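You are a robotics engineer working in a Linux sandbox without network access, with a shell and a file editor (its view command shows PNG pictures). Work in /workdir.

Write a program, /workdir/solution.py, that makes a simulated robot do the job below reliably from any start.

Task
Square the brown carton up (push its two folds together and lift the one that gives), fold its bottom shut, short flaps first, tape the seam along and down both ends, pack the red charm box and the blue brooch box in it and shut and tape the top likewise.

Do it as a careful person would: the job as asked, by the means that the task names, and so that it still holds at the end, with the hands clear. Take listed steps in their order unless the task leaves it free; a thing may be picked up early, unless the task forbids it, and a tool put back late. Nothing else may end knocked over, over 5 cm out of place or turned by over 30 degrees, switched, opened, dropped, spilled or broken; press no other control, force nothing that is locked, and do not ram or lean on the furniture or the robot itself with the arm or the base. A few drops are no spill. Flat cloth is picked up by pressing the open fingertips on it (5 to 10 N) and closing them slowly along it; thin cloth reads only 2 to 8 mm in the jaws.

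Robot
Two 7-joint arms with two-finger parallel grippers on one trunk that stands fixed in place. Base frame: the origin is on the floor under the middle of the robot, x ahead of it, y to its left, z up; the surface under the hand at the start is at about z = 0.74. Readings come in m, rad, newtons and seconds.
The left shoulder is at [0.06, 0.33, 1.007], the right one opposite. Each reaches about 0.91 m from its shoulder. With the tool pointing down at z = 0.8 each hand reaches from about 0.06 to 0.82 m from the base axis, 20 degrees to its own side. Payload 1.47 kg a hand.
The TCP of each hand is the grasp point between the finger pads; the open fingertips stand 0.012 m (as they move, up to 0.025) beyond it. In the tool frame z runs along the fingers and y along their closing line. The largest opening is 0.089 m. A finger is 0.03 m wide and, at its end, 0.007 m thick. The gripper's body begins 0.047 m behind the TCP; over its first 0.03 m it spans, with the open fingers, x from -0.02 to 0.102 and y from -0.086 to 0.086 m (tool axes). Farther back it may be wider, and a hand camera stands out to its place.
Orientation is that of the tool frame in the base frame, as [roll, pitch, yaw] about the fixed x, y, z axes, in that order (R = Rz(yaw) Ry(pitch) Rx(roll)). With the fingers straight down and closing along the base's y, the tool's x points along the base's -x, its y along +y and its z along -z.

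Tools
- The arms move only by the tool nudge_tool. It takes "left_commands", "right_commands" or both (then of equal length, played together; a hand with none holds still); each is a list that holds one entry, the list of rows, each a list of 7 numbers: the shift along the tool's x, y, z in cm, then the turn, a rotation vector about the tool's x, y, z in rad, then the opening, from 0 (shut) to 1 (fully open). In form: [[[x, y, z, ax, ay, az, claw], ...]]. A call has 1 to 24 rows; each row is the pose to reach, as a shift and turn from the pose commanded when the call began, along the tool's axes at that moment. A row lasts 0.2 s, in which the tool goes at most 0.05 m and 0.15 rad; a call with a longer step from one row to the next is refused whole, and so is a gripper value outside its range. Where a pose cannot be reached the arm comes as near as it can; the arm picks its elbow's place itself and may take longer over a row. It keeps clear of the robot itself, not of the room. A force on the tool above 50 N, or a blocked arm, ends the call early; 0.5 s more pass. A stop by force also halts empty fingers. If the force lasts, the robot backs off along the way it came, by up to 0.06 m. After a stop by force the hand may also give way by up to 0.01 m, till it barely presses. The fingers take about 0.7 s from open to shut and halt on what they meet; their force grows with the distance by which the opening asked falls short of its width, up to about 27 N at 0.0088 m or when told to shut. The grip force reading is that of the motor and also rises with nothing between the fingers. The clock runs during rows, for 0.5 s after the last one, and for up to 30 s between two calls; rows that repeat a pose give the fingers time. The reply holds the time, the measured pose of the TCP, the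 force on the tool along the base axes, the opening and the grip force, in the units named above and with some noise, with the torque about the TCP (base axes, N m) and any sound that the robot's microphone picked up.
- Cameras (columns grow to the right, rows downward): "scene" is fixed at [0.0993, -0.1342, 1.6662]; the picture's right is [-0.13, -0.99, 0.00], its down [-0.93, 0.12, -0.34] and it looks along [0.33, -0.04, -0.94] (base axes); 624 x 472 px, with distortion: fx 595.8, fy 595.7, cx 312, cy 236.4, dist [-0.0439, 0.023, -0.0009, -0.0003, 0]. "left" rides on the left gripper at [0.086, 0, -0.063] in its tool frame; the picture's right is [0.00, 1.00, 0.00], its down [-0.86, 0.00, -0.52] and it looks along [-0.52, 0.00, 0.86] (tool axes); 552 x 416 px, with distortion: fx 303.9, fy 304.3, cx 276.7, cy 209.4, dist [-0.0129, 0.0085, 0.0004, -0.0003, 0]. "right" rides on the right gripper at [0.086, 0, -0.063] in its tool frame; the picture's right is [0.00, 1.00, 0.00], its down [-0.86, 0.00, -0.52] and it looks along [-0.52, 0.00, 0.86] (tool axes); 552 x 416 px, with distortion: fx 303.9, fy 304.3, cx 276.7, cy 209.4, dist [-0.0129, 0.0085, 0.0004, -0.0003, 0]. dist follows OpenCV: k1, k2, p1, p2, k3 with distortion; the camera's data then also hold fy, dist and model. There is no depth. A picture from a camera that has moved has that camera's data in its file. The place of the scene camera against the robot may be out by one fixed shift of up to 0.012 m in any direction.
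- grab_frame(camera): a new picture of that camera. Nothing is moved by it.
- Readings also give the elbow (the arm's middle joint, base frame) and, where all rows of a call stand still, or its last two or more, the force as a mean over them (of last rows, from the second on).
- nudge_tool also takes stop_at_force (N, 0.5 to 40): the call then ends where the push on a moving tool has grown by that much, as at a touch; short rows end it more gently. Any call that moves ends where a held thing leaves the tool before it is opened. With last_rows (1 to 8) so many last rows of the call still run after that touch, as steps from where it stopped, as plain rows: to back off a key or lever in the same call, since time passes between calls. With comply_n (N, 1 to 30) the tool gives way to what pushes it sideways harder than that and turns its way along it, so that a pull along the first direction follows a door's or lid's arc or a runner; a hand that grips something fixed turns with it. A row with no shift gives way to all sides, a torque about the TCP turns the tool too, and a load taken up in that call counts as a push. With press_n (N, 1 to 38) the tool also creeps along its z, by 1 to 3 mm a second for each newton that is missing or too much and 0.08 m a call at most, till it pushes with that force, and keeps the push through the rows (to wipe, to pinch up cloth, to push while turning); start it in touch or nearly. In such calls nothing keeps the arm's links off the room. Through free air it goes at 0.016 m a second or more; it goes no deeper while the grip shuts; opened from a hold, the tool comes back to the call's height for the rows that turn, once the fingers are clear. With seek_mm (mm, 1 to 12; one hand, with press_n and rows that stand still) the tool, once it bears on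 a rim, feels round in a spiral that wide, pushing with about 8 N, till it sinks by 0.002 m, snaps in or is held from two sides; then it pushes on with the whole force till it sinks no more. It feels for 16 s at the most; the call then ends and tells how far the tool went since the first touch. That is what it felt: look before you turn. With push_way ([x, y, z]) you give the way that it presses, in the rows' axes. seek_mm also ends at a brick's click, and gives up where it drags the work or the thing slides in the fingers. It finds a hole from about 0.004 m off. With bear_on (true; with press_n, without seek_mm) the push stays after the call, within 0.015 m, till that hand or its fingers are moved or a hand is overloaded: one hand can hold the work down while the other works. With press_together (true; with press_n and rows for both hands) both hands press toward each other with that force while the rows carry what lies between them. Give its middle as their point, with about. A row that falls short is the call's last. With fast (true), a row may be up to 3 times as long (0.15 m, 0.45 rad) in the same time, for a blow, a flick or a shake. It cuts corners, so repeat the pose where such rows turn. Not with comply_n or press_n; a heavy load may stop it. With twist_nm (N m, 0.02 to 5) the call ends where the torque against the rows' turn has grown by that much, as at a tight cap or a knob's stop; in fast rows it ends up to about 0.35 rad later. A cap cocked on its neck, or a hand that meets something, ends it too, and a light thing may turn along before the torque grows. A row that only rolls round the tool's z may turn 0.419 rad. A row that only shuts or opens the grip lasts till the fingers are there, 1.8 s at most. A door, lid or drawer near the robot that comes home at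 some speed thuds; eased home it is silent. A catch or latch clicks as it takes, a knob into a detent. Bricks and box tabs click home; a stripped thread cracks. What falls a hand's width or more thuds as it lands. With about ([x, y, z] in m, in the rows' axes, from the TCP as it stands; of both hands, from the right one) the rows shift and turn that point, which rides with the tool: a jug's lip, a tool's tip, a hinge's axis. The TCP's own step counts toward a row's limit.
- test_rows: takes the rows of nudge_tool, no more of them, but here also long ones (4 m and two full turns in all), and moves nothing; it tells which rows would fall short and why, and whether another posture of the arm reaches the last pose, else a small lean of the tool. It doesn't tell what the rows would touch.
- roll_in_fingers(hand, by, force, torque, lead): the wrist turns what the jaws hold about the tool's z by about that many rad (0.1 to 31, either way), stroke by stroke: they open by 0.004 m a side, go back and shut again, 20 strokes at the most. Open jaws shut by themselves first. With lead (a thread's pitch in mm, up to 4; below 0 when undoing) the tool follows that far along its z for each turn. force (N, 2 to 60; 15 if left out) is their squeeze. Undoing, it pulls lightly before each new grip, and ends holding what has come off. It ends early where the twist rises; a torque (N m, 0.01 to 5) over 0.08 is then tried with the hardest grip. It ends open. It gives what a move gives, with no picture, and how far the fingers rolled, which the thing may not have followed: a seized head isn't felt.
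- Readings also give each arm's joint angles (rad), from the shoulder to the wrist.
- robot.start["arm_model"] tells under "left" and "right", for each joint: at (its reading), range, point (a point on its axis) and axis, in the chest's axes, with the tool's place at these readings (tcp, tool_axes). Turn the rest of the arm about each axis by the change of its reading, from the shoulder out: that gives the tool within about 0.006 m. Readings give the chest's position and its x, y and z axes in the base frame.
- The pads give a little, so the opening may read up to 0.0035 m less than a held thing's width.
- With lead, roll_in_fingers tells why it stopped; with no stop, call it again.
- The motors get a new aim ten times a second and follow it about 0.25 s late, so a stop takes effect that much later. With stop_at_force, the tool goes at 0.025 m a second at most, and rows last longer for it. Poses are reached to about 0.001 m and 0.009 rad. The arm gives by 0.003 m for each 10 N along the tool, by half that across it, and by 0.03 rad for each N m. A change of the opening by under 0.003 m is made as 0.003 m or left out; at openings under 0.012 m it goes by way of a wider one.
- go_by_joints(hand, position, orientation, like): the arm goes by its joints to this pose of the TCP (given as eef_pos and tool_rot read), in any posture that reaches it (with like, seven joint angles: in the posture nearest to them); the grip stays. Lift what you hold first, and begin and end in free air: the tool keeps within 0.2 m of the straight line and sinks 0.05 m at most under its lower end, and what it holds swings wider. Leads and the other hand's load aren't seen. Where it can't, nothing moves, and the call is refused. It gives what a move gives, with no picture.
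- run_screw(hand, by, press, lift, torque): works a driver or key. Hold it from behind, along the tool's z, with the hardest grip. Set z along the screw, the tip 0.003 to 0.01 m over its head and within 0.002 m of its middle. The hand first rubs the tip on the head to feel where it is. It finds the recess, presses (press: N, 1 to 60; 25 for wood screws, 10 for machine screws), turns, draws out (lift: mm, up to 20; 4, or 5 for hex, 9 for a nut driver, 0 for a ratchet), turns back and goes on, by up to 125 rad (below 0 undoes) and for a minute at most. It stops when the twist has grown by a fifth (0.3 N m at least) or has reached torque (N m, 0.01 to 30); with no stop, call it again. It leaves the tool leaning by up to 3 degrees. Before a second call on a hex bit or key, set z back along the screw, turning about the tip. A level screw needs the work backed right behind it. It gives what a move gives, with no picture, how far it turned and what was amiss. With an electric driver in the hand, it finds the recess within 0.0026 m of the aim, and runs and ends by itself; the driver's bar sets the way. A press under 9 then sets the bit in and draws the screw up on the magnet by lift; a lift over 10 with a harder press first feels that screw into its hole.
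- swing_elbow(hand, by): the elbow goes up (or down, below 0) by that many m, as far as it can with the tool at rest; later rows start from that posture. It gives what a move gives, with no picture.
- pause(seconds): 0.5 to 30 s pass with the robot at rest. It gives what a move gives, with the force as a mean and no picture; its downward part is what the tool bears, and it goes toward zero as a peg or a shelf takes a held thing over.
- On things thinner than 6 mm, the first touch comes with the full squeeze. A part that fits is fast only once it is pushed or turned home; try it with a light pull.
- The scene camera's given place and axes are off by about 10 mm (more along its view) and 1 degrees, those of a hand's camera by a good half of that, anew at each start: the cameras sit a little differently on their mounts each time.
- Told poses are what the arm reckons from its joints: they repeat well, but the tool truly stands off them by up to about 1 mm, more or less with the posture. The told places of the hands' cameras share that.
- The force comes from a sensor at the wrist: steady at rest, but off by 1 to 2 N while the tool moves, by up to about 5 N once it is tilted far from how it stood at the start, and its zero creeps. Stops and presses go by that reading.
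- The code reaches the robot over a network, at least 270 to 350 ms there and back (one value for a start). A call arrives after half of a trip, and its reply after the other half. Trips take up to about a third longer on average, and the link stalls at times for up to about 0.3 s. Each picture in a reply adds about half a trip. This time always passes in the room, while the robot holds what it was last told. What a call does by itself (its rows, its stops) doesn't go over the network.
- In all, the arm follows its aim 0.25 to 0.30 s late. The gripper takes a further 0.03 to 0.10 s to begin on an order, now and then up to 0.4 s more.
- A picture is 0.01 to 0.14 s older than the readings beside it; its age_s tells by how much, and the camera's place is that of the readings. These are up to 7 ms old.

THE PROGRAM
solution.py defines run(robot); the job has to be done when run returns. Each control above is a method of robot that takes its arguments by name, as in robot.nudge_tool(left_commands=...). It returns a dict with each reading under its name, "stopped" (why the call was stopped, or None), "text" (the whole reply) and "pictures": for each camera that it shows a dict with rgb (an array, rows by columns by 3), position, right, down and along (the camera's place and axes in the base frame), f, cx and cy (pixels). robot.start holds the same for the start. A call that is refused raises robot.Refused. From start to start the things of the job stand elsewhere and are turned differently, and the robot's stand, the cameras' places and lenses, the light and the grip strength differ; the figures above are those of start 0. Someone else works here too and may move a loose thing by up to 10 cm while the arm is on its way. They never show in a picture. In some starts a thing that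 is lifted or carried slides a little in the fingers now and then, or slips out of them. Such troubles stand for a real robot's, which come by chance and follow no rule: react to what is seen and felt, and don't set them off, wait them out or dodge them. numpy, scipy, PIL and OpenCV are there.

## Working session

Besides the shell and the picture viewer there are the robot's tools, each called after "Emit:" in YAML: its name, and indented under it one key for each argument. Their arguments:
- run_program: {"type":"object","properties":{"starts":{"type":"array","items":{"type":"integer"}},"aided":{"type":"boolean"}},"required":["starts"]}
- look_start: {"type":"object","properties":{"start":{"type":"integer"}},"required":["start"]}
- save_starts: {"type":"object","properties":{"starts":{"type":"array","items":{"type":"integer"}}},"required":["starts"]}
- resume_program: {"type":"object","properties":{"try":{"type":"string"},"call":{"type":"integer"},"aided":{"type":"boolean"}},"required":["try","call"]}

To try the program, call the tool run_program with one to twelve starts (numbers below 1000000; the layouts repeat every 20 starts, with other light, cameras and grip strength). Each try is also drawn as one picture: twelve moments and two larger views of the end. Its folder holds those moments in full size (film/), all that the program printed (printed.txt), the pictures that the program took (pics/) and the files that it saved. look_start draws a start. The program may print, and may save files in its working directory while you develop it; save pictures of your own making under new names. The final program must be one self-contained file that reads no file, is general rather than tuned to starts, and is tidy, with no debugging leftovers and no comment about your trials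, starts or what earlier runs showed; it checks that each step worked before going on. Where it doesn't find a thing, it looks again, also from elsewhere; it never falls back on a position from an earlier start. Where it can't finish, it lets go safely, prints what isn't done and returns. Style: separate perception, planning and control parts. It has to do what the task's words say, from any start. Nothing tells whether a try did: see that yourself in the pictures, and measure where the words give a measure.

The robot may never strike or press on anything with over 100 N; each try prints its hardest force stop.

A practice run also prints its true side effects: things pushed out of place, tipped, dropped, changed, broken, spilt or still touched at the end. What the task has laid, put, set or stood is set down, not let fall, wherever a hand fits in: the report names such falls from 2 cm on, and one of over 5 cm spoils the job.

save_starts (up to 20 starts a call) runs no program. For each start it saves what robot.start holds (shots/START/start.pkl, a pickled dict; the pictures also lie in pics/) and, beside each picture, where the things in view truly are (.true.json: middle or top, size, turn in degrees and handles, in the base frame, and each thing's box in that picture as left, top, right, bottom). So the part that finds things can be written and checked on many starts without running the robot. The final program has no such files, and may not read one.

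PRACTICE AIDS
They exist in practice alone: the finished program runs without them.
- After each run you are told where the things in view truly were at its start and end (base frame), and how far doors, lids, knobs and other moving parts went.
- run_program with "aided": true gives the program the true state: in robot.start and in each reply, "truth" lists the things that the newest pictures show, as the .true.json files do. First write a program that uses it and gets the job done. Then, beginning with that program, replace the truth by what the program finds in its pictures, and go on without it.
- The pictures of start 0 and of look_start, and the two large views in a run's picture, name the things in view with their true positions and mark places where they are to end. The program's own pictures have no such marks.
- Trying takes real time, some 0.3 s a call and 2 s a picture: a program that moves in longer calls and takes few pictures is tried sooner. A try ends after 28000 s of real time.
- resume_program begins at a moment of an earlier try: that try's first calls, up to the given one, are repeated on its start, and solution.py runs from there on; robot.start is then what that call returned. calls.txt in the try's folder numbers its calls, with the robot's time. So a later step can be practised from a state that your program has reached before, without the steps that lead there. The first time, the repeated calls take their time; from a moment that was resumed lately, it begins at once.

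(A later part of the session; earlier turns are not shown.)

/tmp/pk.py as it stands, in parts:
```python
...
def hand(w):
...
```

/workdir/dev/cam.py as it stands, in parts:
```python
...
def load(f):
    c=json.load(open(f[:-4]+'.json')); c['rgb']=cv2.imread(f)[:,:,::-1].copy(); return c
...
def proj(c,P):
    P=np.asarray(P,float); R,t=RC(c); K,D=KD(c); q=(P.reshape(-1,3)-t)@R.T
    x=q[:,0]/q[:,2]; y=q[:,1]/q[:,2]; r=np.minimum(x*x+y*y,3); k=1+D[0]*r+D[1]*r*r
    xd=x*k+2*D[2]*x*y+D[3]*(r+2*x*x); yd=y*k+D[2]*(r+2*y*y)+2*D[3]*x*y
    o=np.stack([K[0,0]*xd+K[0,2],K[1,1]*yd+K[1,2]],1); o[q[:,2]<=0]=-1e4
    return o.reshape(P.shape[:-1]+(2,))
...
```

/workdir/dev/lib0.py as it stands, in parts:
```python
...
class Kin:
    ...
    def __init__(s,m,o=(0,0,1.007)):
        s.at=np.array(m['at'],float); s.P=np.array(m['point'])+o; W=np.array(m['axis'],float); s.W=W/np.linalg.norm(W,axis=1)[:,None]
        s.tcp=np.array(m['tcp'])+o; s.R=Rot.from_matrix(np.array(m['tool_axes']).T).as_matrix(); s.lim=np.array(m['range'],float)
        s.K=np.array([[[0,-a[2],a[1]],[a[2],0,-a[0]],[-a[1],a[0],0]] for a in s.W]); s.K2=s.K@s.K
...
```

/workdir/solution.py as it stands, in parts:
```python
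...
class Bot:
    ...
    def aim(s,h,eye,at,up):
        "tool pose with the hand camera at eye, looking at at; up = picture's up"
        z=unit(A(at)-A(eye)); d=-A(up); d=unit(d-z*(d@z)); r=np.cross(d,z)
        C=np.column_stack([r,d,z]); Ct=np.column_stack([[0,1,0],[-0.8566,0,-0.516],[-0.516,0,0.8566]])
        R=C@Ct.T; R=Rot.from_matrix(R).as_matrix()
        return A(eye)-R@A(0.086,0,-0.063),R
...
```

```bash
cd /workdir; for r in 016 019 022 024; do echo "== $r"; sed -n '/^def run/,$p' runs/${r}_start6/solution.py | cut -c1-260; done
```

```text
== 016
def run(robot):
    b=Bot(robot); b.K={h:Kin(AM[h]) for h in AM}; b.look('scene')
    c1=A(0.401,-0.151,TZ+0.1265); u1=A(0,-1,0); v1=A(1,0,0)
    F={}
    for h,n in(('left',u1),('right',-u1)):
        F[h]=(c1-n*0.105+Z*0.0464,n,frame(tl(n,12),x=-n))
    P=lambda h,a,r=0.06: flap(F[h][0],F[h][1],a,r,F[h][2])
    b.go(**{h:up(P(h,60),Z*0.04) for h in F})
    for a0,a1 in((60,120),(120,135),(135,145),(145,152),(152,100),(100,70)):
        b.play({h:[P(h,a) for a in np.linspace(a0,a1,6)[1:]] for h in F}); stat(b,a1)
    b.go(**{h:up(P(h,70),Z*0.12-F[h][1]*0.08) for h in F}); b.look('scene'); stat(b,'short')
    for h,n,s in(('left',v1,u1),('right',-v1,-u1)):
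        F[h]=(c1-n*0.075+Z*0.0504-s*0.01,n,frame(tl(n+0.8*s,30),x=-n))
    P=lambda h,a,r=0.05: flap(F[h][0],F[h][1],a,r,F[h][2])
    for h in F: enter(b,h,[up(P(h,-15),Z*0.06),P(h,0),P(h,90)])
    b.go(**{h:P(h,-15) for h in F})
    for a0,a1 in((-15,30),(30,60),(60,80),(80,90),(90,95),(95,100),(100,110),(110,60),(60,20)):
        b.play({h:[P(h,a) for a in np.linspace(a0,a1,5)[1:]] for h in F}); stat(b,a1)
        if a1==90: b.look('scene'); jn(b)
    b.go(**{h:up(P(h,20),Z*0.06-F[h][1]*0.03) for h in F}); b.look('scene'); stat(b,'long')
== 019
def run(robot):
    b=Bot(robot); b.K={h:Kin(AM[h]) for h in AM}; b.grip={'left':0.,'right':0.}
    c=A(0.401,-0.151,0.8665); c1=A(0.42,-0.15,0.8665)
    def G(t,dz,g):
        u=dirv(-90-55*t); v=np.cross(Z,u); return tip(c*(1-t)+c1*t+v*0.0768+Z*(0.127-0.045+dz),frame(-Z,x=-u),g)
    b.go(left=up(b.cmd['left']+(0,),A(0,0.1,0.02)))
    enter(b,'right',[G(0,0.08,.5),G(0,0,.5),G(1,0.03,.5)])
    b.go(right=G(0,0.07,.5)); b.go(right=G(0,0,.5)); b.go(right=G(0,0,0)); b.go(step=0.01,right=G(0,0.03,0)); stat(b,'lift')
    b.play({'right':[G(t,0.03,0) for t in np.linspace(0,1,12)]}); b.go(step=0.01,right=G(1,0,0)); b.go(right=G(1,0,.5)); b.go(right=G(1,0.08,.5)); b.look('scene'); stat(b,'put')
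    c,u,v=standpose(b); c[2]=0.8665; F={}
    for h,n in(('left',v),('right',-v)):
        F[h]=(c-n*0.075+Z*0.0504,n,frame(tl(n,28),x=-n))
    P=lambda h,a,r=0.05: flap(F[h][0],F[h][1],a,r,F[h][2])
    for h in F: enter(b,h,[up(P(h,-15),Z*0.06),P(h,0),P(h,90)])
    b.go(**{h:P(h,-15) for h in F})
    for a0,a1 in((-15,60),(60,90),(90,102),(102,20)):
        b.play({h:[P(h,a) for a in np.linspace(a0,a1,7)[1:]] for h in F}); stat(b,a1)
    b.go(**{h:up(P(h,20),Z*0.08-F[h][1]*0.05) for h in F}); b.look('scene'); stat(b,'long'); print(standpose(b))
    setgrip(0,-0.19)
    g=truth(b.last).get('red tape gun',{'yaw':9,'handles':[[0.409,-0.402,0.769]]}); Rg=rot(Z,g['yaw']); pg=A(g['handles'][0])+Rg@A(0.235,-0.033,0)
    p,R=gun2tool(pg,Rg); top=0.9204
    path=[(p+Z*0.15,R),(p,R),(p+Z*0.3,R)]
    enter(b,'right',path)
    b.go(right=(p+Z*0.06,R,0.5)); b.go(right=(p,R)); b.look('right'); b.go(right=(None,None,0)); b.go(step=0.01,right=(p+Z*0.04,R)); b.look('right'); b.go(right=(p+Z*0.33,R)); wr(b,'right','lift')
    b.go(right=GP(c,u,0.0,top+0.12,0)); jn(b); b.look('scene'); b.look('right'); print(truth(b.last).get('red tape gun'))
    p,R=tool2gun(*b.pose('right')); print('expect',p+R@A(-0.1415,0.0505,0),p+R@A(-0.235,0.033,0))
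== 022
def run(robot):
    b=Bot(robot); b.K={h:Kin(AM[h]) for h in AM}; b.grip={'left':0.,'right':0.}
    c=A(0.4237,-0.1515,0.8665); u=dirv(-147); v=np.cross(Z,u)
    setgrip(45,-0.205); top=0.9204
    b.go(right=up(b.cmd['right']+(0,),A(-0.05,0,0.1)))
    hops(b,'right',GP(c,u,-0.02,top+0.07,5),3); jn(b); b.look('scene'); b.look('right'); print(truth(b.last).get('red tape gun'))
    p,R=tool2gun(*b.pose('right')); print('expect',p+R@A(-0.1415,0.0505,0),p+R@A(-0.235,0.033,0))
    b.go(right=GP(c,u,-0.13,top+0.065,5)); b.go(right=GP(c,u,-0.135,top-0.05,5)); jn(b)
    RL=frame(-Z,x=u); H=lambda z,g,u0=0.065: tip(A(c[0],c[1],z)+u*u0,RL,g)
    enter(b,'left',[up(H(top+0.08,1),-v*0.05),H(top,1)])
    b.go(left=H(top+0.07,0.85)); b.play({'left':[H(top+z,g) for z,g in((0.04,0.85),(0.03,0.75),(0.02,0.62),(0.01,0.55),(0.003,0.52),(-0.003,0.52))]}); b.look('scene'); b.look('left'); stat(b,'hold'); jn(b)
== 024
def run(robot):
    b=Bot(robot); b.K={h:Kin(AM[h]) for h in AM}; b.grip={'left':0.52,'right':0.}
    setgrip(45,-0.205); top=0.9204
    b.cmd['right']=GP(A(0.424,-0.151,0.8665),dirv(-147),-0.04,top+0.007,5)[:2]
    c=A(0.415,-0.159,0.8665); u=dirv(-148); v=np.cross(Z,u)
    F0=A(-0.2,-0.8,-2.9)
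    def rep(tag):
        p,R=tool2gun(*b.pose('right')); F=A(b.last['right_wrist_force'])-F0
        print(tag,'u %.1f z %.1f'%((p-c)@u*1000,(p[2]-top)*1000),'F u%.1f v%.1f z%.1f'%(F@u,F@v,F[2]),'op',b.last['right_opening'],'FL',b.last['left_wrist_force'],ang(b.last)[:14],cart(b.last)[0],snd(b))
    for a,l in((0.0,15),(0.04,30),(0.085,45)):
        b.go(step=0.008,right=GP(c,u,a,top+0.007,l)); rep('top')
    b.look('scene')
    RL=frame(tl(v+0.001*u,0.01),x=-u); H=lambda z,g,u0=-0.07: tip(A(c[0],c[1],z)+u*u0,RL,g)
    enter(b,'left',[up(H(top+0.08,1),-u*0.04),H(top,1)]); b.look('left')
    b.go(left=H(top+0.02,1)); b.go(step=0.005,left=H(top-0.005,1)); rep('hold')
    for a,z in((0.105,0.007),(0.112,0.005),(0.116,-0.002),(0.115,-0.015),(0.115,-0.035),(0.115,-0.055)):
        b.go(step=0.006,right=GP(c,u,a,top+z,45)); rep('down')
    b.look('scene'); jn(b)
    for l in(38,30,22,14,6):
        b.go(step=0.006,right=GP(c,u,0.115+max(0,0.025*np.cos(np.radians(l))-0.011*np.sin(np.radians(l))-0.012),top-0.055,l)); rep('tilt%d'%l)
    for a in(0.135,0.15,0.18):
        b.go(step=0.005,right=GP(c,u,a,top-0.055,6)); rep('away')
    b.look('scene'); jn(b)
```

```bash
mkdir -p /workdir/src && cd /workdir/src && cat > 10_geometry.py <<'EOF'
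"""Square up a flat carton, close and tape its bottom, pack two boxes in it, close and tape its top.

Parts: geometry and models, perception, planning, control, and the job that ties them together.
Lengths are in metres, forces in newtons, joint angles in radians and all other angles in degrees.
"""
import itertools
from dataclasses import dataclass, field, replace
from typing import NamedTuple

import cv2
import numpy as np
from scipy.optimize import least_squares
from scipy.spatial import cKDTree
from scipy.spatial.transform import Rotation

# ======================================================================================
# Geometry
# ======================================================================================

UP = np.array([0.0, 0.0, 1.0])
SIDES = ("left", "right")


class Setback(Exception):
    """A step could not be planned or did not work."""


def vec(*values):
    return np.array(values, float)


def norm(v):
    return np.linalg.norm(v, axis=-1)


def unit(v):
    v = np.asarray(v, float)
    return v / np.maximum(norm(v), 1e-12)[..., None]


def cos(degrees):
    return np.cos(np.radians(degrees))


def sin(degrees):
    return np.sin(np.radians(degrees))


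def wrap(degrees, period=360.0):
    return (degrees + period / 2) % period - period / 2


def heading(yaw):
    return vec(cos(yaw), sin(yaw), 0.0)


def bearing(v):
    return float(np.degrees(np.arctan2(v[1], v[0])))


def at_height(point, z):
    return vec(point[0], point[1], z)


def turn(axis, degrees):
    x, y, z = unit(axis)
    k = np.array([[0, -z, y], [z, 0, -x], [-y, x, 0]])
    return np.eye(3) + sin(degrees) * k + (1 - cos(degrees)) * k @ k


def from_rotvec(w):
    return turn(w, np.degrees(norm(w)))


def to_rotvec(R):
    """Rotation vectors of rotation matrices that turn by less than half a turn."""
    s = 0.5 * np.stack([R[..., 2, 1] - R[..., 1, 2], R[..., 0, 2] - R[..., 2, 0],
                        R[..., 1, 0] - R[..., 0, 1]], -1)
    return unit(s) * np.arctan2(norm(s), (np.trace(R, axis1=-2, axis2=-1) - 1) / 2)[..., None]


def frame(z, x):
    """Right-handed axes with the given z and an x as near as can be to the given one."""
    z = unit(z)
    x = unit(x - z * (x @ z))
    return np.column_stack([x, np.cross(z, x), z])


def leaning(toward, degrees):
    """The downward direction, swung by an angle toward a level direction."""
    return -UP * cos(degrees) + toward * sin(degrees)


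def other(side):
    return SIDES[1 - SIDES.index(side)]


class Pose(NamedTuple):
    """Place and axes of a tool or thing; grip is a tool's opening from 0 to 1."""
    p: np.ndarray
    R: np.ndarray
    grip: float = 0.0

    def shifted(self, by):
        return Pose(self.p + by, self.R, self.grip)

    def gripping(self, grip):
        return Pose(self.p, self.R, grip)

    def toward(self, goal, t):
        R = self.R @ from_rotvec(to_rotvec(self.R.T @ goal.R) * t)
        return Pose(self.p + (goal.p - self.p) * t, R, self.grip + (goal.grip - self.grip) * t)

    def carry(self, local):
        """A pose given in this frame, in the base frame."""
        return Pose(self.p + self.R @ local.p, self.R @ local.R, local.grip)

    def inverse(self):
        return Pose(-self.R.T @ self.p, self.R.T)

    def points(self, local):
        return self.p + local @ self.R.T


CUBE = np.array(list(itertools.product((-1.0, 1.0), repeat=3)))


class Block(NamedTuple):
    """An oriented box."""
    centre: np.ndarray
    axes: np.ndarray
    half: np.ndarray

    @classmethod
    def between(cls, low, high, pose=Pose(np.zeros(3), np.eye(3))):
        low, high = np.asarray(low, float), np.asarray(high, float)
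        return cls(pose.points((low + high) / 2), pose.R, (high - low) / 2)

    def corners(self):
        return self.centre + (CUBE * self.half) @ self.axes.T

    def distance(self, points):
        d = np.abs((points - self.centre) @ self.axes) - self.half
        return norm(np.maximum(d, 0)) + np.minimum(d.max(-1), 0)


EOF
cat > 20_robot_model.py <<'EOF'
# ======================================================================================
# Model of the robot
# ======================================================================================

JAW_SPAN = 0.0888
FINGER_HALF_WIDTH = 0.015
FINGER_THICKNESS = 0.007
CAMERA_MOUNT = Pose(vec(0.086, 0.0, -0.063), frame(vec(-0.516, 0.0, 0.8566), vec(0.0, 1.0, 0.0)))


def finger_reach(grip):
    """How far the fingertips stand beyond the TCP."""
    return np.sqrt(0.055 ** 2 - (0.0445 * grip - 0.009) ** 2) - 0.030


def tip_at(point, R, grip=0.0):
    """The tool pose that has the middle between the fingertips at a point."""
    return Pose(point - R[:, 2] * finger_reach(grip), R, grip)


def touching(point, normal, R, grip=0.0):
    """The tool pose whose fingertips just touch a surface, given its outward normal."""
    half = vec(FINGER_HALF_WIDTH, FINGER_THICKNESS + grip * JAW_SPAN / 2)
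    slope = normal @ R[:, :2]
    offset = R[:, :2] @ (half * np.clip(slope / 0.1, -1, 1))
    return tip_at(point + offset + normal * (half @ np.abs(slope) - offset @ normal), R, grip)


def hand_spheres(grip):
    """Rows of x, y, z and radius in the tool frame; the last six are the fingers."""
    jaw, tip = grip * JAW_SPAN / 2, finger_reach(grip) - 0.007
    knuckle = np.interp(grip, (0.0, 0.62, 1.0), (0.038, 0.062, 0.073))
    rows = [(0, 0, -0.195, 0.044), (0, 0, -0.152, 0.048), (-0.042, 0, -0.107, 0.030),
            (0.090, 0, -0.083, 0.026), (0.055, 0, -0.110, 0.016)]
    for s in (-1, 1):
        rows += [(0, s * 0.020, -0.115, 0.037), (0, s * 0.025, -0.073, 0.033), (0, s * knuckle, -0.057, 0.016)]
    for s in (-1, 1):
        rows += [(0, s * (jaw + 0.006), tip - 0.030, 0.016),
                 (0.009, s * (jaw + 0.002), tip, 0.007), (-0.009, s * (jaw + 0.002), tip, 0.007)]
    return np.array(rows)


class Arm:
    """Kinematics and a hull of spheres for one arm; all methods work on batches of postures."""

    REST = vec(0.0, 0.0, 0.0, 2.0, 0.0, 1.0, 0.0)
    SPREAD = vec(0.8, 0.55, 0.7, 0.65, 1.1, 0.8, 0.0)
    # From joint, to joint, share of the way, shift along the first joint's axis, radius.
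    LINKS = ([(1, 1, 0, s * 0.045, 0.068) for s in (-1, 1)]
             + [(1, 2, t, 0, 0.072) for t in (0.3, 0.55, 0.8)]
             + [(3, 3, 0, s * 0.040, 0.060) for s in (-1, 1)]
             + [(3, 4, t, 0, r) for t, r in ((0.2, 0.085), (0.4, 0.075), (0.6, 0.068), (0.8, 0.072))]
             + [(5, 5, 0, s * 0.030, 0.052) for s in (-1, 1)]
             + [(6, 6, 0, 0, 0.0)])
    UPPER = 5

    def __init__(self, model, chest):
        self.zero = np.array(model["at"], float)
        self.limits = np.array(model["range"], float)
        self.pivots = chest.points(np.array(model["point"], float))
        self.axes = unit(np.array(model["axis"], float) @ chest.R.T)
        tool_axes = Rotation.from_matrix(np.array(model["tool_axes"]).T).as_matrix()
        self.tool = chest.carry(Pose(np.array(model["tcp"], float), tool_axes))
        self.skews = np.array([np.cross(np.eye(3), a) for a in self.axes])
        self.shoulder = self.pivots[1]
        self.roll_sign = np.sign(self.axes[6] @ self.tool.R[:, 2])
        samples = self.within_limits(self.REST + self.SPREAD * np.random.default_rng(0).normal(size=(40000, 7)))
        p, R, _, _ = self.forward(samples)
        self.samples, self.sample_axes, self.index = samples, R, cKDTree(self.signature(p, R))

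    @staticmethod
    def signature(p, R):
        return np.concatenate([p - 0.2 * R[..., 2], 0.2 * R[..., 2]], -1)

    def within_limits(self, q):
        return np.clip(q, self.limits[:, 0] + 0.04, self.limits[:, 1] - 0.04)

    def leeway(self, q):
        """Distance from the nearest joint limit."""
        return np.minimum(q - self.limits[:, 0], self.limits[:, 1] - q).min(-1)

    def forward(self, q):
        """TCP, tool axes, joint points and joint axes."""
        R, t, points, axes = np.eye(3), np.zeros(q.shape[:-1] + (3,)), [], []
        s, c = np.sin(q - self.zero)[..., None, None], 1 - np.cos(q - self.zero)[..., None, None]
        for i, k in enumerate(self.skews):
            points.append(R @ self.pivots[i] + t)
            R = R @ (np.eye(3) + s[..., i, :, :] * k + c[..., i, :, :] * (k @ k))
            axes.append(R @ self.axes[i])
            t = points[-1] - R @ self.pivots[i]
        return R @ self.tool.p + t, R @ self.tool.R, np.stack(points, -2), np.stack(axes, -2)

    def pose(self, q, grip=0.0):
        return Pose(*self.forward(q)[:2], grip)

    def seeds(self, p, R, count):
        """For each tool pose, some postures that nearly reach it."""
        nearest = self.index.query(self.signature(p, R), count)[1].reshape(len(p), count)
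        q, wanted = self.samples[nearest], R[:, None, :, 0]
        x, y = self.sample_axes[nearest][..., 0], self.sample_axes[nearest][..., 1]
        q[..., 6] = self.roll_sign * np.arctan2((wanted * y).sum(-1), (wanted * x).sum(-1))
        return self.within_limits(q)

    def solve(self, p, R, q, steps, relax=0.0):
        """Least-motion inverse kinematics from q; returns the postures and what they miss by."""
        for step in range(steps + 1):
            tcp, axes, points, spins = self.forward(q)
            error = np.concatenate([p - tcp, 0.3 * to_rotvec(R @ axes.swapaxes(-1, -2))], -1)
            if step == steps:
                return q, norm(error)
            Jt = np.concatenate([np.cross(spins, tcp[..., None, :] - points), 0.3 * spins], -1)
            J = Jt.swapaxes(-1, -2)
            drift = ((self.REST - q) * relax * (step < steps - 3))[..., None]
            change = (drift + Jt @ np.linalg.solve(J @ Jt + 1e-4 * np.eye(6), error[..., None] - J @ drift))[..., 0]
            q = self.within_limits(q + change / np.maximum(1, np.abs(change).max(-1, keepdims=True) / 0.5))

    def hull(self, q, hand):
        """Centres and radii of the spheres round the links and, given in the tool frame, the hand."""
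        tcp, R, points, axes = self.forward(q)
        a, b, share, shift, radii = map(np.array, zip(*self.LINKS[:-1]))
        links = points[..., a, :] + (points[..., b, :] - points[..., a, :]) * share[:, None] \
            + axes[..., a, :] * shift[:, None]
        wrist = (tcp - 0.245 * R[..., 2])[..., None, :]
        tool = tcp[..., None, :] + hand[..., :3] @ R.swapaxes(-1, -2)
        return np.concatenate([links, wrist, tool], -2), np.r_[radii, 0.052, hand.reshape(-1, *hand.shape[-2:])[0, :, 3]]


EOF
cat > /tmp/t.py <<'EOF'
import sys,pickle,time,glob
sys.path.insert(0,'/workdir/dev'); import cam
exec(''.join(open(f).read() for f in sorted(glob.glob('/workdir/src/[12]0*.py'))))
ims=[]
for s in (0,2,6,10):
    st=pickle.load(open('/workdir/shots/%d/start.pkl'%s,'rb')); t0=time.time()
    chest=Pose(np.array(st['chest position']),np.array(st['chest axes']).T)
    arms={h:Arm(st['arm_model'][h],chest) for h in SIDES}; print(time.time()-t0)
    c=st['pictures']['scene']; im=c['rgb'][:,:,::-1].copy()
    for h in SIDES:
        C,r=arms[h].hull(np.array(st[h+'_joint angles']),hand_spheres(1.0))
        for x,rr in zip(C,r):
            px=cam.proj(c,x); d=(x-np.array(c['position']))@np.array(c['along'])
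            if d>0.1: cv2.circle(im,tuple(int(v) for v in px),int(rr/d*c['f']),(0,0,255),1)
    ims.append(im)
cv2.imwrite('/workdir/view/a.png',np.vstack([np.hstack([cv2.resize(i,(624,472)) for i in ims[k:k+2]]) for k in(0,2)]))
a=arms['left']; q=a.within_limits(a.REST+np.random.default_rng(1).normal(size=(300,7))*[.6,.4,.4,.5,.8,.6,1.5]); p,R,_,_=a.forward(q)
t0=time.time(); Q=a.seeds(p,R,6); t1=time.time(); Q,e=a.solve(p[:,None],R[:,None],Q,8,0.05); print(t1-t0,time.time()-t1,(e<1e-3).mean(),(e.min(1)<1e-3).mean())
print(finger_reach(0),finger_reach(1))
EOF
python3 /tmp/t.py
```

```text
0.2134380340576172
0.18645453453063965
0.16266322135925293
0.1576700210571289
0.004166364669799805 0.04137372970581055 0.9761111111111112 1.0
0.024258639865002145 0.01200892762258994
```

View /workdir/view/a.png

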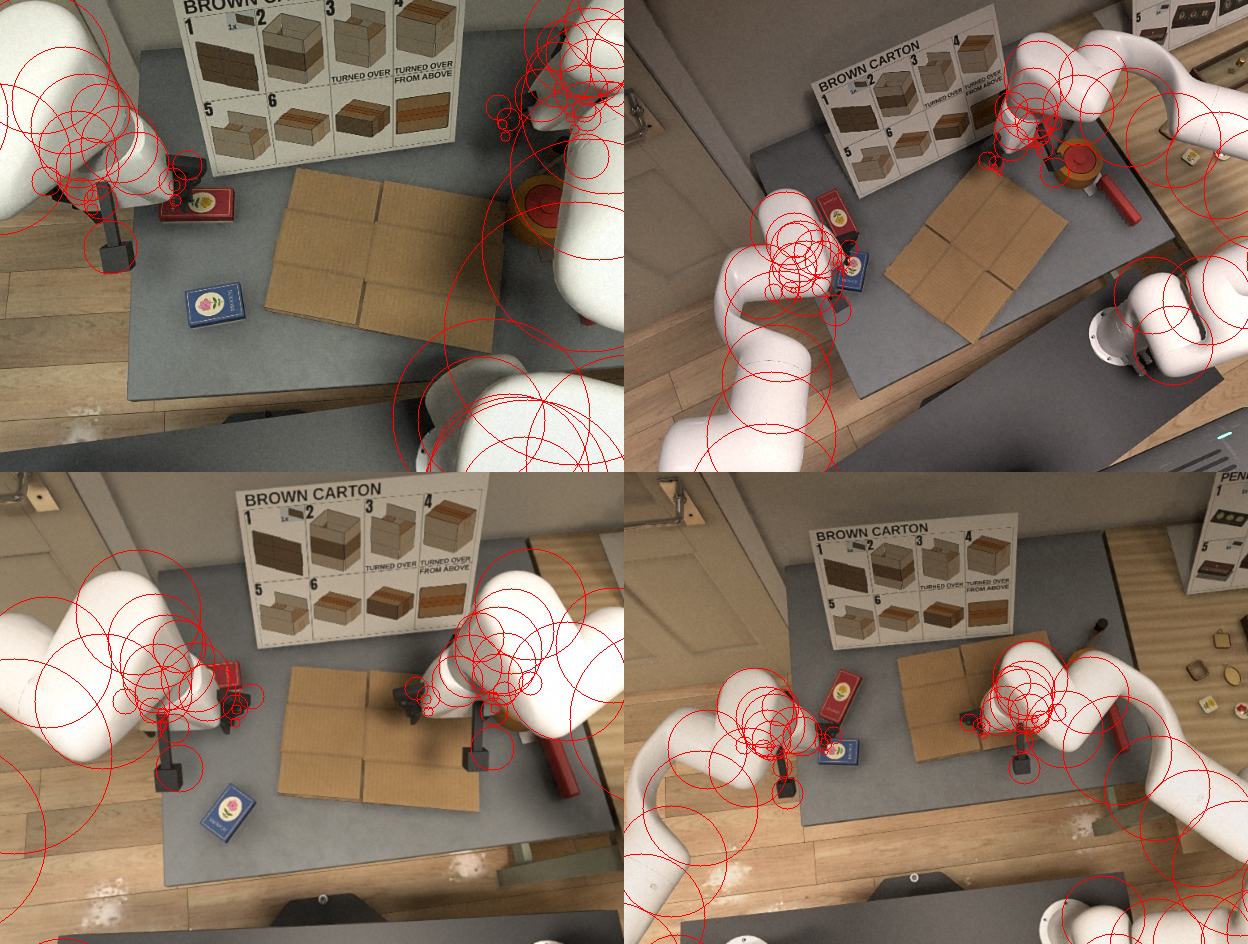

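```bash
cd /workdir; cat > /tmp/t.py <<'EOF'
import sys,pickle,time,glob
sys.path.insert(0,'/workdir/dev'); import cam
exec(''.join(open(f).read() for f in sorted(glob.glob('/workdir/src/[12]0*.py'))))
ims=[]
for s in (2,10):
    st=pickle.load(open('/workdir/shots/%d/start.pkl'%s,'rb')); t0=time.time()
    chest=Pose(np.array(st['chest position']),np.array(st['chest axes']).T)
    arms={h:Arm(st['arm_model'][h],chest) for h in SIDES}
    c=st['pictures']['scene']; im=c['rgb'][:,:,::-1].copy()
    for h in SIDES:
        q=np.array(st[h+'_joint angles']); C,r=arms[h].hull(q,hand_spheres(1.0)); tcp,R,P,W=arms[h].forward(q)
        for i,(x,rr) in enumerate(zip(C[:14],r)):
            px=cam.proj(c,x); d=(x-np.array(c['position']))@np.array(c['along'])
            if d>0.1: cv2.circle(im,tuple(int(v) for v in px),int(rr/d*c['f']),(0,0,255) if i<11 else (255,0,0),1)
        for i in (1,3,5): cv2.line(im,*[tuple(int(v) for v in cam.proj(c,P[i]+k*W[i])) for k in (0,0.1)],(0,200,0),2)
        print(P.round(3),st[h+'_elbow'])
    ims.append(im)
cv2.imwrite('/workdir/view/a.png',np.hstack([cv2.resize(i,(780,590)) for i in ims]))
EOF
python3 /tmp/t.py | tail -8
```

```text
 [0.44  0.145 1.18 ]] [0.0659, 0.35, 1.304]
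[[ 0.06  -0.33   1.007]
 [ 0.06  -0.33   1.007]
 [ 0.061 -0.513  1.236]
 [ 0.105 -0.491  1.254]
 [ 0.382 -0.276  1.274]
 [ 0.382 -0.276  1.274]
 [ 0.436 -0.223  1.177]] [0.1053, -0.49, 1.2539]
```

View /workdir/view/a.png

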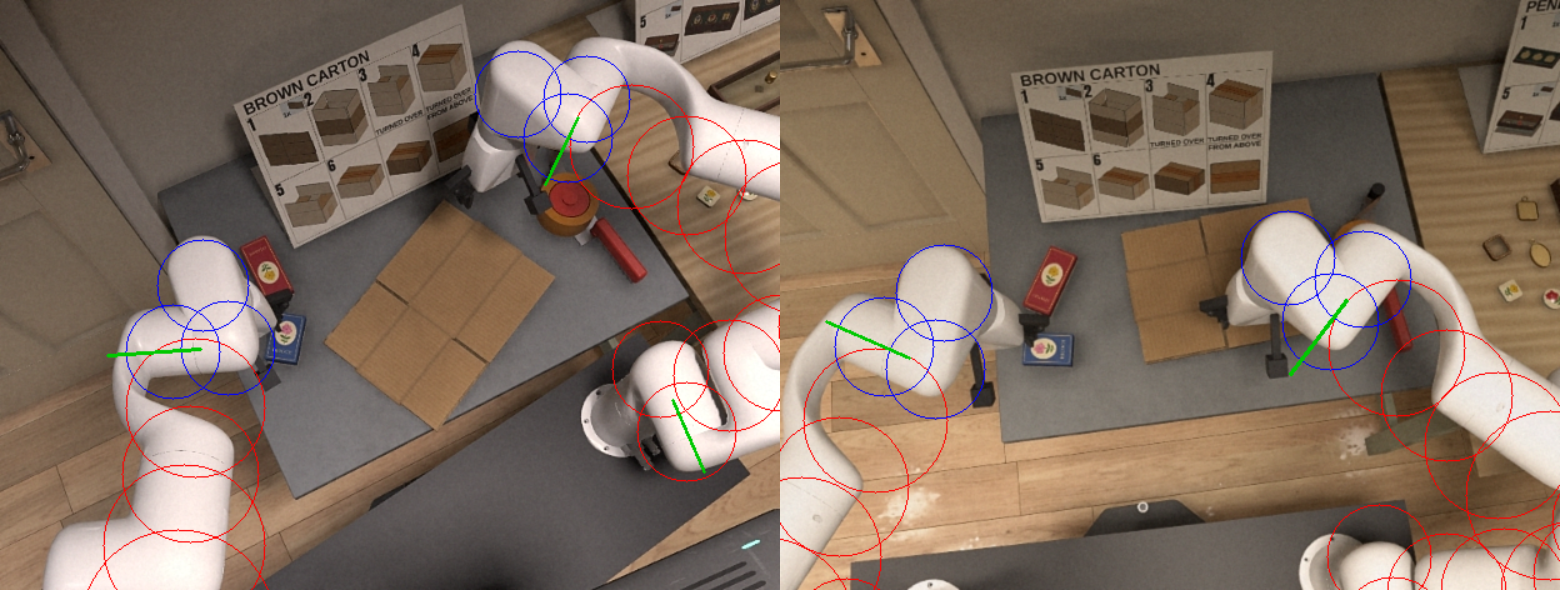

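```bash
cd /workdir/src && python3 - <<'EOF'
s=open('20_robot_model.py').read()
a=s.index('    # From joint, to joint'); b=s.index('    def __init__(self, model, chest)')
s=s[:a]+'''    # Spheres round the links: joint, shifts along two joints' axes (mirrored for the right arm), radius.
    LINKS = ((1, 1, 0.020, 0, 0.000, 0.065), (1, 1, 0.000, 0, 0.180, 0.070), (1, 1, -0.060, 2, 0.000, 0.060),
             (1, 1, -0.060, 2, -0.090, 0.055), (1, 1, -0.020, 2, -0.170, 0.058), (1, 1, 0.000, 2, -0.240, 0.055),
             (3, 3, 0.040, 4, 0.000, 0.060), (3, 3, -0.040, 4, 0.000, 0.060), (4, 4, 0.290, 5, 0.000, 0.062),
             (4, 4, 0.230, 5, 0.000, 0.055), (4, 4, 0.170, 5, 0.015, 0.055), (4, 4, 0.110, 5, 0.070, 0.040),
             (4, 4, 0.050, 5, 0.080, 0.040), (4, 4, 0.000, 5, 0.045, 0.050), (4, 4, 0.000, 5, -0.020, 0.050),
             (6, 6, 0.090, 5, 0.000, 0.055))
    TRUNK, WRIST = 5, 13

'''+s[b:]
s=s.replace("        self.shoulder = self.pivots[1]\n","""        self.shoulder = self.pivots[1]
        self.mirror = np.sign(self.shoulder[1])
        self.link_mix = np.zeros((len(self.LINKS), 14))
        for mix, (joint, first, along_first, second, along_second, _) in zip(self.link_mix, self.LINKS):
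            mix[[joint, 7 + first, 7 + second]] = 1, along_first * self.mirror, along_second * self.mirror
        self.link_radii = np.array([link[-1] for link in self.LINKS])
""")
a=s.index('    def hull(')
s=s[:a]+'''    def hull(self, q, hand):
        """Centres and radii of the spheres round the links and, given in the tool frame, the hand."""
        tcp, R, points, axes = self.forward(q)
        links = self.link_mix @ np.concatenate([points, axes], -2)
        tool = tcp[..., None, :] + hand[..., :3] @ R.swapaxes(-1, -2)
        return np.concatenate([links, tool], -2), np.r_[self.link_radii, hand.reshape(-1, *hand.shape[-2:])[0, :, 3]]


'''
open('20_robot_model.py','w').write(s)
EOF
cd /workdir; sed -i 's/C\[:14\]/C[:16]/' /tmp/t.py; python3 /tmp/t.py >/dev/null
```

```text
(no output)
```

View /workdir/view/a.png

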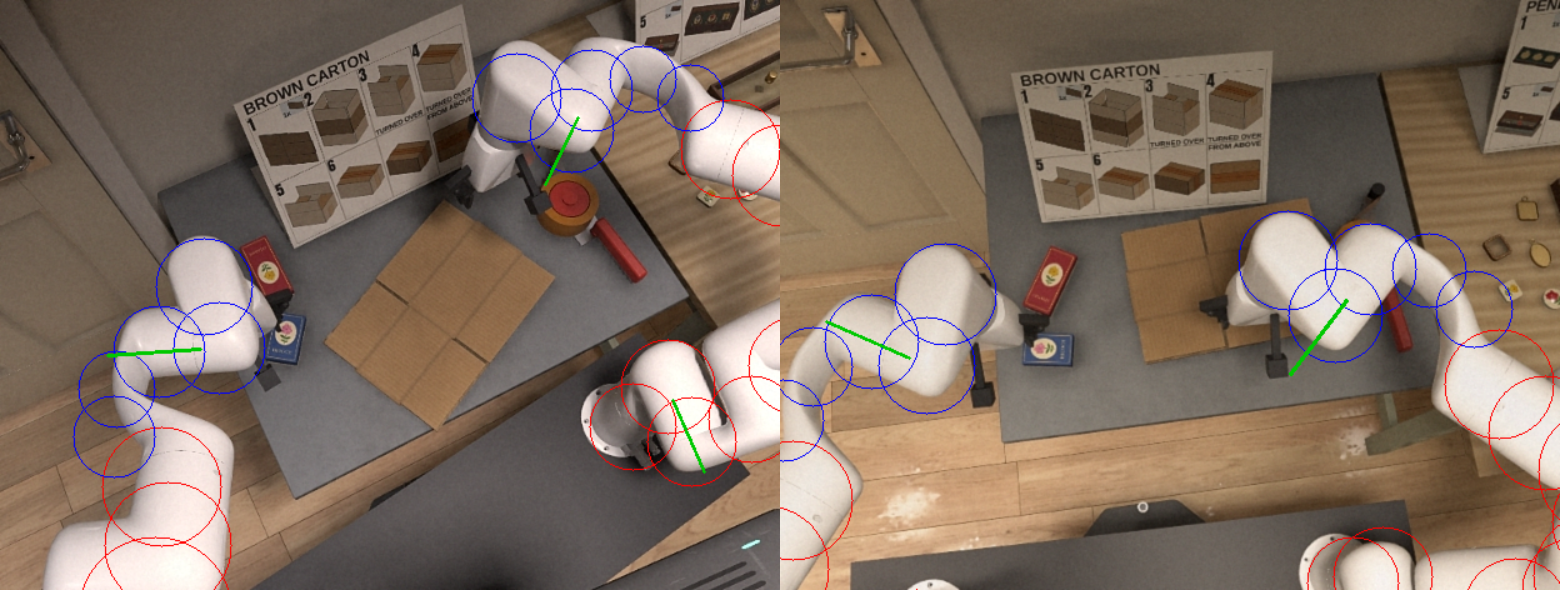

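```bash
cd /workdir/src && cat > 25_things.py <<'EOF'
# ======================================================================================
# Models of the things
# ======================================================================================

TABLE = 0.74

EOF
cat > 30_views.py <<'EOF'
# ======================================================================================
# Perception
# ======================================================================================

NO_CORRECTION = Pose(np.zeros(3), np.eye(3))


class View:
    """A picture with the camera that took it."""

    def __init__(self, camera, picture, spheres):
        self.camera = camera
        self.rgb = np.asarray(picture["rgb"], np.uint8)
        self.focal = vec(picture["f"], picture.get("fy", picture["f"]))
        self.middle = vec(picture["cx"], picture["cy"])
        self.dist = np.array(picture.get("dist", np.zeros(5)), float)
        axes = np.column_stack([picture["right"], picture["down"], picture["along"]])
        self.told = Pose(vec(*picture["position"]), Rotation.from_matrix(axes).as_matrix())
        self.pose = self.told
        self.spheres = spheres

EOF
cat > 50_motion_planning.py <<'EOF'
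# ======================================================================================
# Planning: postures and routes
# ======================================================================================

FINGER_SPHERES = 6
NO_LOAD = np.zeros((0, 4))
ROUTE_MARGIN = 0.025


class Track(NamedTuple):
    """Tool poses with the postures that the arm takes along them."""
    choice: object
    poses: list
    q: np.ndarray
    centres: np.ndarray
    radii: np.ndarray
    cost: float


def sphere_gap(centres, radii, other_centres, other_radii):
    apart = norm(centres[..., :, None, :] - other_centres[..., None, :, :])
    return (apart - radii[:, None] - other_radii).min((-1, -2))


def block_gaps(centres, radii, blocks):
    gaps = np.ones(centres.shape[:-1])
    for block in blocks:
        gaps = np.minimum(gaps, block.distance(centres) - radii)
    return gaps


def self_gap(centres, radii):
    return sphere_gap(centres[..., Arm.WRIST:, :], radii[Arm.WRIST:], centres[..., :Arm.TRUNK, :], radii[:Arm.TRUNK])


class Planner:
    """Finds postures for tool paths, and routes between postures, clear of what stands around."""

    def __init__(self, arms):
        self.arms = arms
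        self.random = np.random.default_rng(1)

    def tracks(self, side, paths, blocks, load=NO_LOAD, near=None, start=None, seeds=5):
        """The workable ways to follow any of some equally long paths, cheapest first.

        paths maps a choice to its poses. Fingers and load may touch the table, nothing else may.
        """
        arm, choices = self.arms[side], list(paths)
        if not choices:
            return []
        p = np.array([[pose.p for pose in paths[c]] for c in choices])
        R = np.array([[pose.R for pose in paths[c]] for c in choices])
        hand = np.array([np.r_[hand_spheres(pose.grip), load] for pose in paths[choices[0]]])
        body = len(hand[0]) - len(load) - FINGER_SPHERES
        tool = p[:, :, None] + hand[..., :3] @ R.swapaxes(-1, -2)
        gaps = block_gaps(tool, hand[0, :, 3], blocks)
        gaps[..., :body] = np.minimum(gaps[..., :body], tool[..., :body, 2] - hand[0, :body, 3] - TABLE) - 0.003
        room = gaps.min((1, 2))
        stretch = norm(p - 0.22 * R[..., 2] - arm.shoulder)
        index = np.flatnonzero((room > 0) & (stretch.max(1) < 0.76) & (stretch.min(1) > 0.16))
        if not len(index):
            return []
        if start is None:
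            q, index = arm.seeds(p[index, 0], R[index, 0], seeds).reshape(-1, 7), np.repeat(index, seeds)
        else:
            q = np.tile(start, (len(index), 1))
        postures = np.zeros((len(index), 0, 7))
        for t in range(p.shape[1]):
            fresh = t == 0 and start is None
            q, miss = arm.solve(p[index, t], R[index, t], q, 8 if fresh else 4, 0.06 * fresh)
            good = (miss < 0.001) & (arm.leeway(q) > 0.12)
            q, index, postures = q[good], index[good], np.concatenate([postures, q[:, None]], 1)[good]
            if not len(index):
                return []
        centres, radii = arm.hull(postures, hand)
        links = slice(Arm.TRUNK, len(Arm.LINKS))
        link_room = np.minimum(block_gaps(centres[..., links, :], radii[links], blocks),
                               centres[..., links, 2] - radii[links] - TABLE).min((1, 2)) - 0.008
        room = np.minimum(room[index], np.minimum(link_room, self_gap(centres, radii).min(1) + 0.01))
        cost = (np.abs(postures - arm.REST).max(1) @ vec(0.15, 0.2, 0.2, 0.15, 0.12, 0.08, 0.05)
                + 4 * np.maximum(0, 0.45 - arm.leeway(postures).min(1))
                + 2 * np.maximum(0, 0.9 - postures[..., 3].min(1))
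                + 2 * np.maximum(0, np.abs(np.diff(postures, axis=1)).max((1, 2), initial=0) - 0.55)
                + 30 * np.maximum(0, 0.02 - room))
        if near is not None:
            cost += 0.06 * norm(postures[:, 0] - near)
        return [Track(choices[index[i]], paths[choices[index[i]]], postures[i], centres[i], radii, cost[i])
                for i in np.argsort(cost) if room[i] > 0]

    @staticmethod
    def pair(left, right, depth=24):
        """The cheapest two tracks that keep clear of each other, by side; None if there are none."""
        for a, b in sorted(itertools.product(left[:depth], right[:depth]), key=lambda two: two[0].cost + two[1].cost):
            if sphere_gap(a.centres, a.radii, b.centres, b.radii).min() > 0.004:
                return {"left": a, "right": b}
        return None

    def route(self, side, start, goal, hand, blocks, other_hull, allowed=None):
        """Postures that lead from start to goal by straight joint moves; None if there is no way."""
        arm = self.arms[side]

        def room(q):
            centres, radii = arm.hull(q, hand)
            moving, sizes = centres[..., Arm.TRUNK:, :], radii[Arm.TRUNK:]
            gaps = np.minimum(block_gaps(moving, sizes, blocks), moving[..., 2] - sizes - TABLE).min(-1)
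            gaps = np.minimum(gaps, sphere_gap(moving, sizes, *other_hull))
            gaps = np.minimum(gaps, self_gap(centres, radii) + ROUTE_MARGIN)
            return gaps if allowed is None else np.where(allowed(arm.forward(q)[1]), gaps, -1.0)

        ends = [(end, room(end) - 0.004) for end in (start, goal)]

        def free(a, b, samples):
            q = a[..., None, :] + (b - a)[..., None, :] * np.linspace(0, 1, samples)[:, None]
            needed = np.minimum.reduce([least + 0.025 * norm(q - end) for end, least in ends])
            return (room(q) >= np.minimum(needed, ROUTE_MARGIN)).all(-1)

        def first_free(routes):
            routes.sort(key=lambda r: norm(np.diff([start, *r], axis=0)).sum())
            for r in routes[:12]:
                if all(free(a, b, 48) for a, b in zip([start, *r], r)):
                    return r
            return None

        found = first_free([[goal]])
        for spread in (0.25, 0.5, 0.9):
            if found:
                break
            share = self.random.uniform(size=(2, 160, 1))
            vias = start + (goal - start) * share[0]
            vias[:, :6] += 0.6 * share[1] * (arm.REST - vias)[:, :6]
            vias = arm.within_limits(vias + spread * self.random.normal(size=vias.shape) * (arm.SPREAD + 0.2))
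            vias = vias[(room(vias) > ROUTE_MARGIN) & (arm.leeway(vias) > 0.12)]
            out, back = free(start, vias, 14), free(goal, vias, 14)
            found = first_free([[via, goal] for via in vias[out & back]])
            if not found and out.any() and back.any():
                a, b = map(np.array, zip(*itertools.product(vias[out][:16], vias[back][:16])))
                linked = free(a, b, 14)
                found = first_free([[x, y, goal] for x, y in zip(a[linked], b[linked])])
        return found


def camera_pose(eye, target, roll, grip=1.0):
    """The tool pose for a picture from eye toward target; with no roll the picture's top is ahead."""
    axes = frame(target - eye, vec(0.0, -1.0, 0.0)) @ turn(UP, roll)
    return Pose(eye, axes).carry(CAMERA_MOUNT.inverse()).gripping(grip)


EOF
cat > 70_hands.py <<'EOF'
# ======================================================================================
# Control
# ======================================================================================

ROW_SHIFT, ROW_TURN, CALL_ROWS = 0.045, 0.14, 24
HOP = 0.9


class Hands:
    """The robot's controls, in poses of the base frame."""

    def __init__(self, robot):
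        self.robot = robot
        self.reading = dict(robot.start)
        chest = Pose(vec(*self.reading["chest position"]),
                     Rotation.from_matrix(np.array(self.reading["chest axes"]).T).as_matrix())
        self.arms = {side: Arm(self.reading["arm_model"][side], chest) for side in SIDES}
        self.aim = {side: self.pose(side) for side in SIDES}
        self.load = {side: NO_LOAD for side in SIDES}
        self.heard = ""

    def pose(self, side):
        R = Rotation.from_euler("xyz", self.reading[side + "_tool_rot"]).as_matrix()
        return Pose(vec(*self.reading[side + "_eef_pos"]), R, float(np.clip(self.opening(side) / JAW_SPAN, 0, 1)))

    def joints(self, side):
        return vec(*self.reading[side + "_joint angles"])

    def force(self, side):
        return vec(*self.reading[side + "_wrist_force"])

    def opening(self, side):
        return self.reading[side + "_opening"]

    def spheres(self, side):
        return np.r_[hand_spheres(self.pose(side).grip), self.load[side]]

    def hull(self, side):
        return self.arms[side].hull(self.joints(side), self.spheres(side))

    def note(self, reply):
        self.reading.update(reply)
        self.heard += " ".join(line for line in reply["text"].split("\n") if line.startswith("heard"))
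        return reply["stopped"]

    def rest(self, seconds=0.5):
        self.note(self.robot.pause(seconds=seconds))

    def picture(self, camera):
        reply = self.robot.grab_frame(camera=camera)
        self.note(reply)
        centres, radii = zip(*(self.hull(side) for side in SIDES))
        return View(camera, reply["pictures"][camera], np.c_[np.concatenate(centres), np.concatenate(radii)])

    def hop(self, side, goal):
        """Go straight by the joints to a posture."""
        start = self.joints(side)
        count = int(np.ceil(np.abs(goal - start).max() / HOP + 1e-9))
        for t in np.arange(1, count + 1) / count:
            q = start + (goal - start) * t
            pose = self.arms[side].pose(q, self.aim[side].grip)
            try:
                stop = self.note(self.robot.go_by_joints(
                    hand=side, position=pose.p.tolist(), like=q.tolist(),
                    orientation=Rotation.from_matrix(pose.R).as_euler("xyz").tolist()))
            except self.robot.Refused as refusal:
                return str(refusal)
            self.aim[side] = self.pose(side).gripping(pose.grip) if stop else pose
            if stop:
                return stop
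        return None

    def follow(self, paths, step=ROW_SHIFT, **options):
        """Lead the hands together through their lists of poses; returns why they stopped, if they did."""
        rows, last = {side: [] for side in paths}, dict(self.aim)
        for goals in zip(*paths.values()):
            goals = dict(zip(paths, goals))
            count = max(max(norm(goal.p - last[side].p) / step,
                            norm(to_rotvec(last[side].R.T @ goal.R)) / ROW_TURN) for side, goal in goals.items())
            count = int(np.ceil(count + 1e-9))
            for side, goal in goals.items():
                rows[side] += [last[side].toward(goal, (k + 1) / count) for k in range(count)]
            last.update(goals)
        for first in range(0, len(rows[side]), CALL_ROWS):
            part = {side: poses[first:first + CALL_ROWS] for side, poses in rows.items()}
            commands = {side + "_commands": [[self.row(side, pose) for pose in poses]] for side, poses in part.items()}
            stop = self.note(self.robot.nudge_tool(**commands, **options))
            for side, poses in part.items():
                self.aim[side] = self.pose(side).gripping(poses[-1].grip) if stop else poses[-1]
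            if stop:
                return stop
        return None

    def row(self, side, pose):
        local = self.aim[side].inverse().carry(pose)
        shift, twist = local.p * 100, Rotation.from_matrix(local.R).as_rotvec()
        return [*shift.tolist(), *twist.tolist(), float(np.clip(pose.grip, 0, 1))]

    def move(self, side, *poses, **options):
        return self.follow({side: poses}, **options)

    def shift(self, side, by, **options):
        return self.move(side, self.aim[side].shifted(by), **options)

    def grip(self, side, grip):
        if abs(grip - self.aim[side].grip) > 0.01:
            self.aim[side] = self.aim[side].gripping(grip)
            self.move(side, self.aim[side])


EOF
cat > ../dev/survey_job.py <<'EOF'
import pickle
ROOM=[Block.between((-0.3,-0.6,0.0),(0.17,0.6,0.74)),Block.between((-0.3,-0.12,0.0),(-0.04,0.12,2.0))]
def run(robot):
    H=Hands(robot); P=Planner(H.arms); data=[]; T={}
    blocks=ROOM+[Block.between((0.2,-1.2,0.0),(1.3,1.2,0.86)),Block.between((0.57,-1.2,0.0),(1.3,1.2,1.03))]
    for side in SIDES:
        c,r=zip(*(H.hull(s) for s in SIDES))
        data.append((side,robot.start['pictures'][side],np.c_[np.concatenate(c),np.concatenate(r)]))
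    def go(side,paths):
        tr=P.tracks(side,paths,blocks,near=H.joints(side),seeds=8)
        for t in tr[:3]:
            r=P.route(side,H.joints(side),t.q[0],H.spheres(side),blocks,H.hull(other(side)))
            if r is None: print('noroute'); continue
            for q in r:
                s=H.hop(side,q)
                if s: print('STOP',s); break
            else: return True
        print('failed',side,len(tr))
    for side in SIDES:
        m=H.arms[side].mirror
        go(side,{y:[Pose(vec(0.33,m*0.45,1.16),frame(-UP,heading(y)),1.0)] for y in range(0,360,30)})
    for side in SIDES:
        m=H.arms[side].mirror; y0=-0.1+m*0.25
        for eye,tg,rolls in (((0.33,y0,1.2),(0.62,-0.12,0.74),(150,180,210)),((0.38,y0-m*0.22,1.22),(0.62,-0.1+m*0.1,0.74),(90,-90)),((0.36,y0-m*0.05,1.19),(0.7,-0.12,0.8),(0,)),((0.42,y0,1.28),(0.48,y0-m*0.06,0.74),(0,))):
            if go(side,{r:[camera_pose(vec(*eye),vec(*tg),r)] for r in rolls}):
                rep=robot.grab_frame(camera=side); H.note(rep); c,r=zip(*(H.hull(s) for s in SIDES))
                data.append((side,rep['pictures'][side],np.c_[np.concatenate(c),np.concatenate(r)]))
                t=rep.get('truth') or []; T.update({x['name']:x for x in (t['things'] if isinstance(t,dict) else t)})
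        go(side,{y:[Pose(vec(0.33,m*0.45,1.16),frame(-UP,heading(y)),1.0)] for y in range(0,360,30)})
    rep=robot.grab_frame(camera='scene'); H.note(rep); c,r=zip(*(H.hull(s) for s in SIDES))
    data.append(('scene',rep['pictures']['scene'],np.c_[np.concatenate(c),np.concatenate(r)]))
    t=rep.get('truth') or []; T.update({x['name']:x for x in (t['things'] if isinstance(t,dict) else t)})
    pickle.dump((data,T),open('survey.pkl','wb'))
EOF
cd ..; cat src/*.py dev/survey_job.py > solution.py; python3 -c "import solution"
```

```text
(no output)
```

Emit:
run_program:
  starts: [4]
  aided: true

```text
start 4: the program ran to its end; ended at 70 s after 43 calls; force stops 0; side effects: none; picture: runs/030_start4/film.png
truly, at the start (base frame, m): brown carton middle [0.495, -0.067, 0.742], turned 13.0 degrees; red charm box middle [0.659, 0.211, 0.755], turned -99.0 degrees; brown carton inside top [0.505, -0.111, 0.818], turned 13.0 degrees; blue brooch box middle [0.507, 0.159, 0.757], turned -141.0 degrees; brown carton left bottom flap middle [0.485, -0.157, 0.748], turned to 0.0 degrees (shut 90.0, open 0.0); brown carton front bottom flap middle [0.515, -0.154, 0.742], turned to 0.0 degrees (shut 90.0, open 0.0); brown carton left wall middle [0.466, -0.074, 0.748], turned to 2.0 degrees (shut 90.0, open 0.0); red tape gun middle [0.591, -0.352, 0.769], turned 9.0 degrees; brown carton back bottom flap middle [0.661, -0.12, 0.751], turned to 0.0 degrees (shut 90.0, open 0.0); brown carton left top flap middle [0.447, 0.009, 0.748], turned to 0.0 degrees (shut 90.0, open 0.0); brown carton front top flap middle [0.475, 0.019, 0.742], turned to 0.0 degrees (shut 90.0, open 0.0); brown carton back wall middle [0.641, -0.033, 0.751], turned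 to 178.0 degrees (shut 90.0, open 0.0); brown carton back top flap middle [0.621, 0.053, 0.751], turned to 0.0 degrees (shut 90.0, open 0.0); carton leaflet middle [0.861, -0.051, 0.873], turned -84.0 degrees
truly, at the end (base frame, m): brown carton middle [0.495, -0.067, 0.742], turned 13.0 degrees; red charm box middle [0.659, 0.211, 0.755], turned -99.0 degrees; brown carton inside top [0.505, -0.111, 0.818], turned 13.0 degrees; blue brooch box middle [0.507, 0.159, 0.757], turned -141.0 degrees
truly, parts that move: brown carton left bottom flap turns from 90 (shut) to 0 (open) degrees: 0 at the start, 0 to 0 on the way, 0 at the end; brown carton front bottom flap turns from 90 (shut) to 0 (open) degrees: 0 at the start, 0 to 0 on the way, 0 at the end; brown carton left wall turns from 90 (shut) to 0 (open) degrees: 2 at the start, 2 to 2 on the way, 2 at the end; brown carton back bottom flap turns from 90 (shut) to 0 (open) degrees: 0 at the start, 0 to 0 on the way, 0 at the end; brown carton left top flap turns from 90 (shut) to 0 (open) degrees: 0 at the start, 0 to 0 on the way, 0 at the end; brown carton front top flap turns from 90 (shut) to 0 (open) degrees: 0 at the start, 0 to 0 on the way, 0 at the end; brown carton back wall turns from 90 (shut) to 0 (open) degrees: 178 at the start, 178 to 178 on the way, 178 at the end; brown carton back top flap turns from 90 (shut) to 0 (open) degrees: 0 at the start, 0 to 0 on the way, 0 at the end
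```

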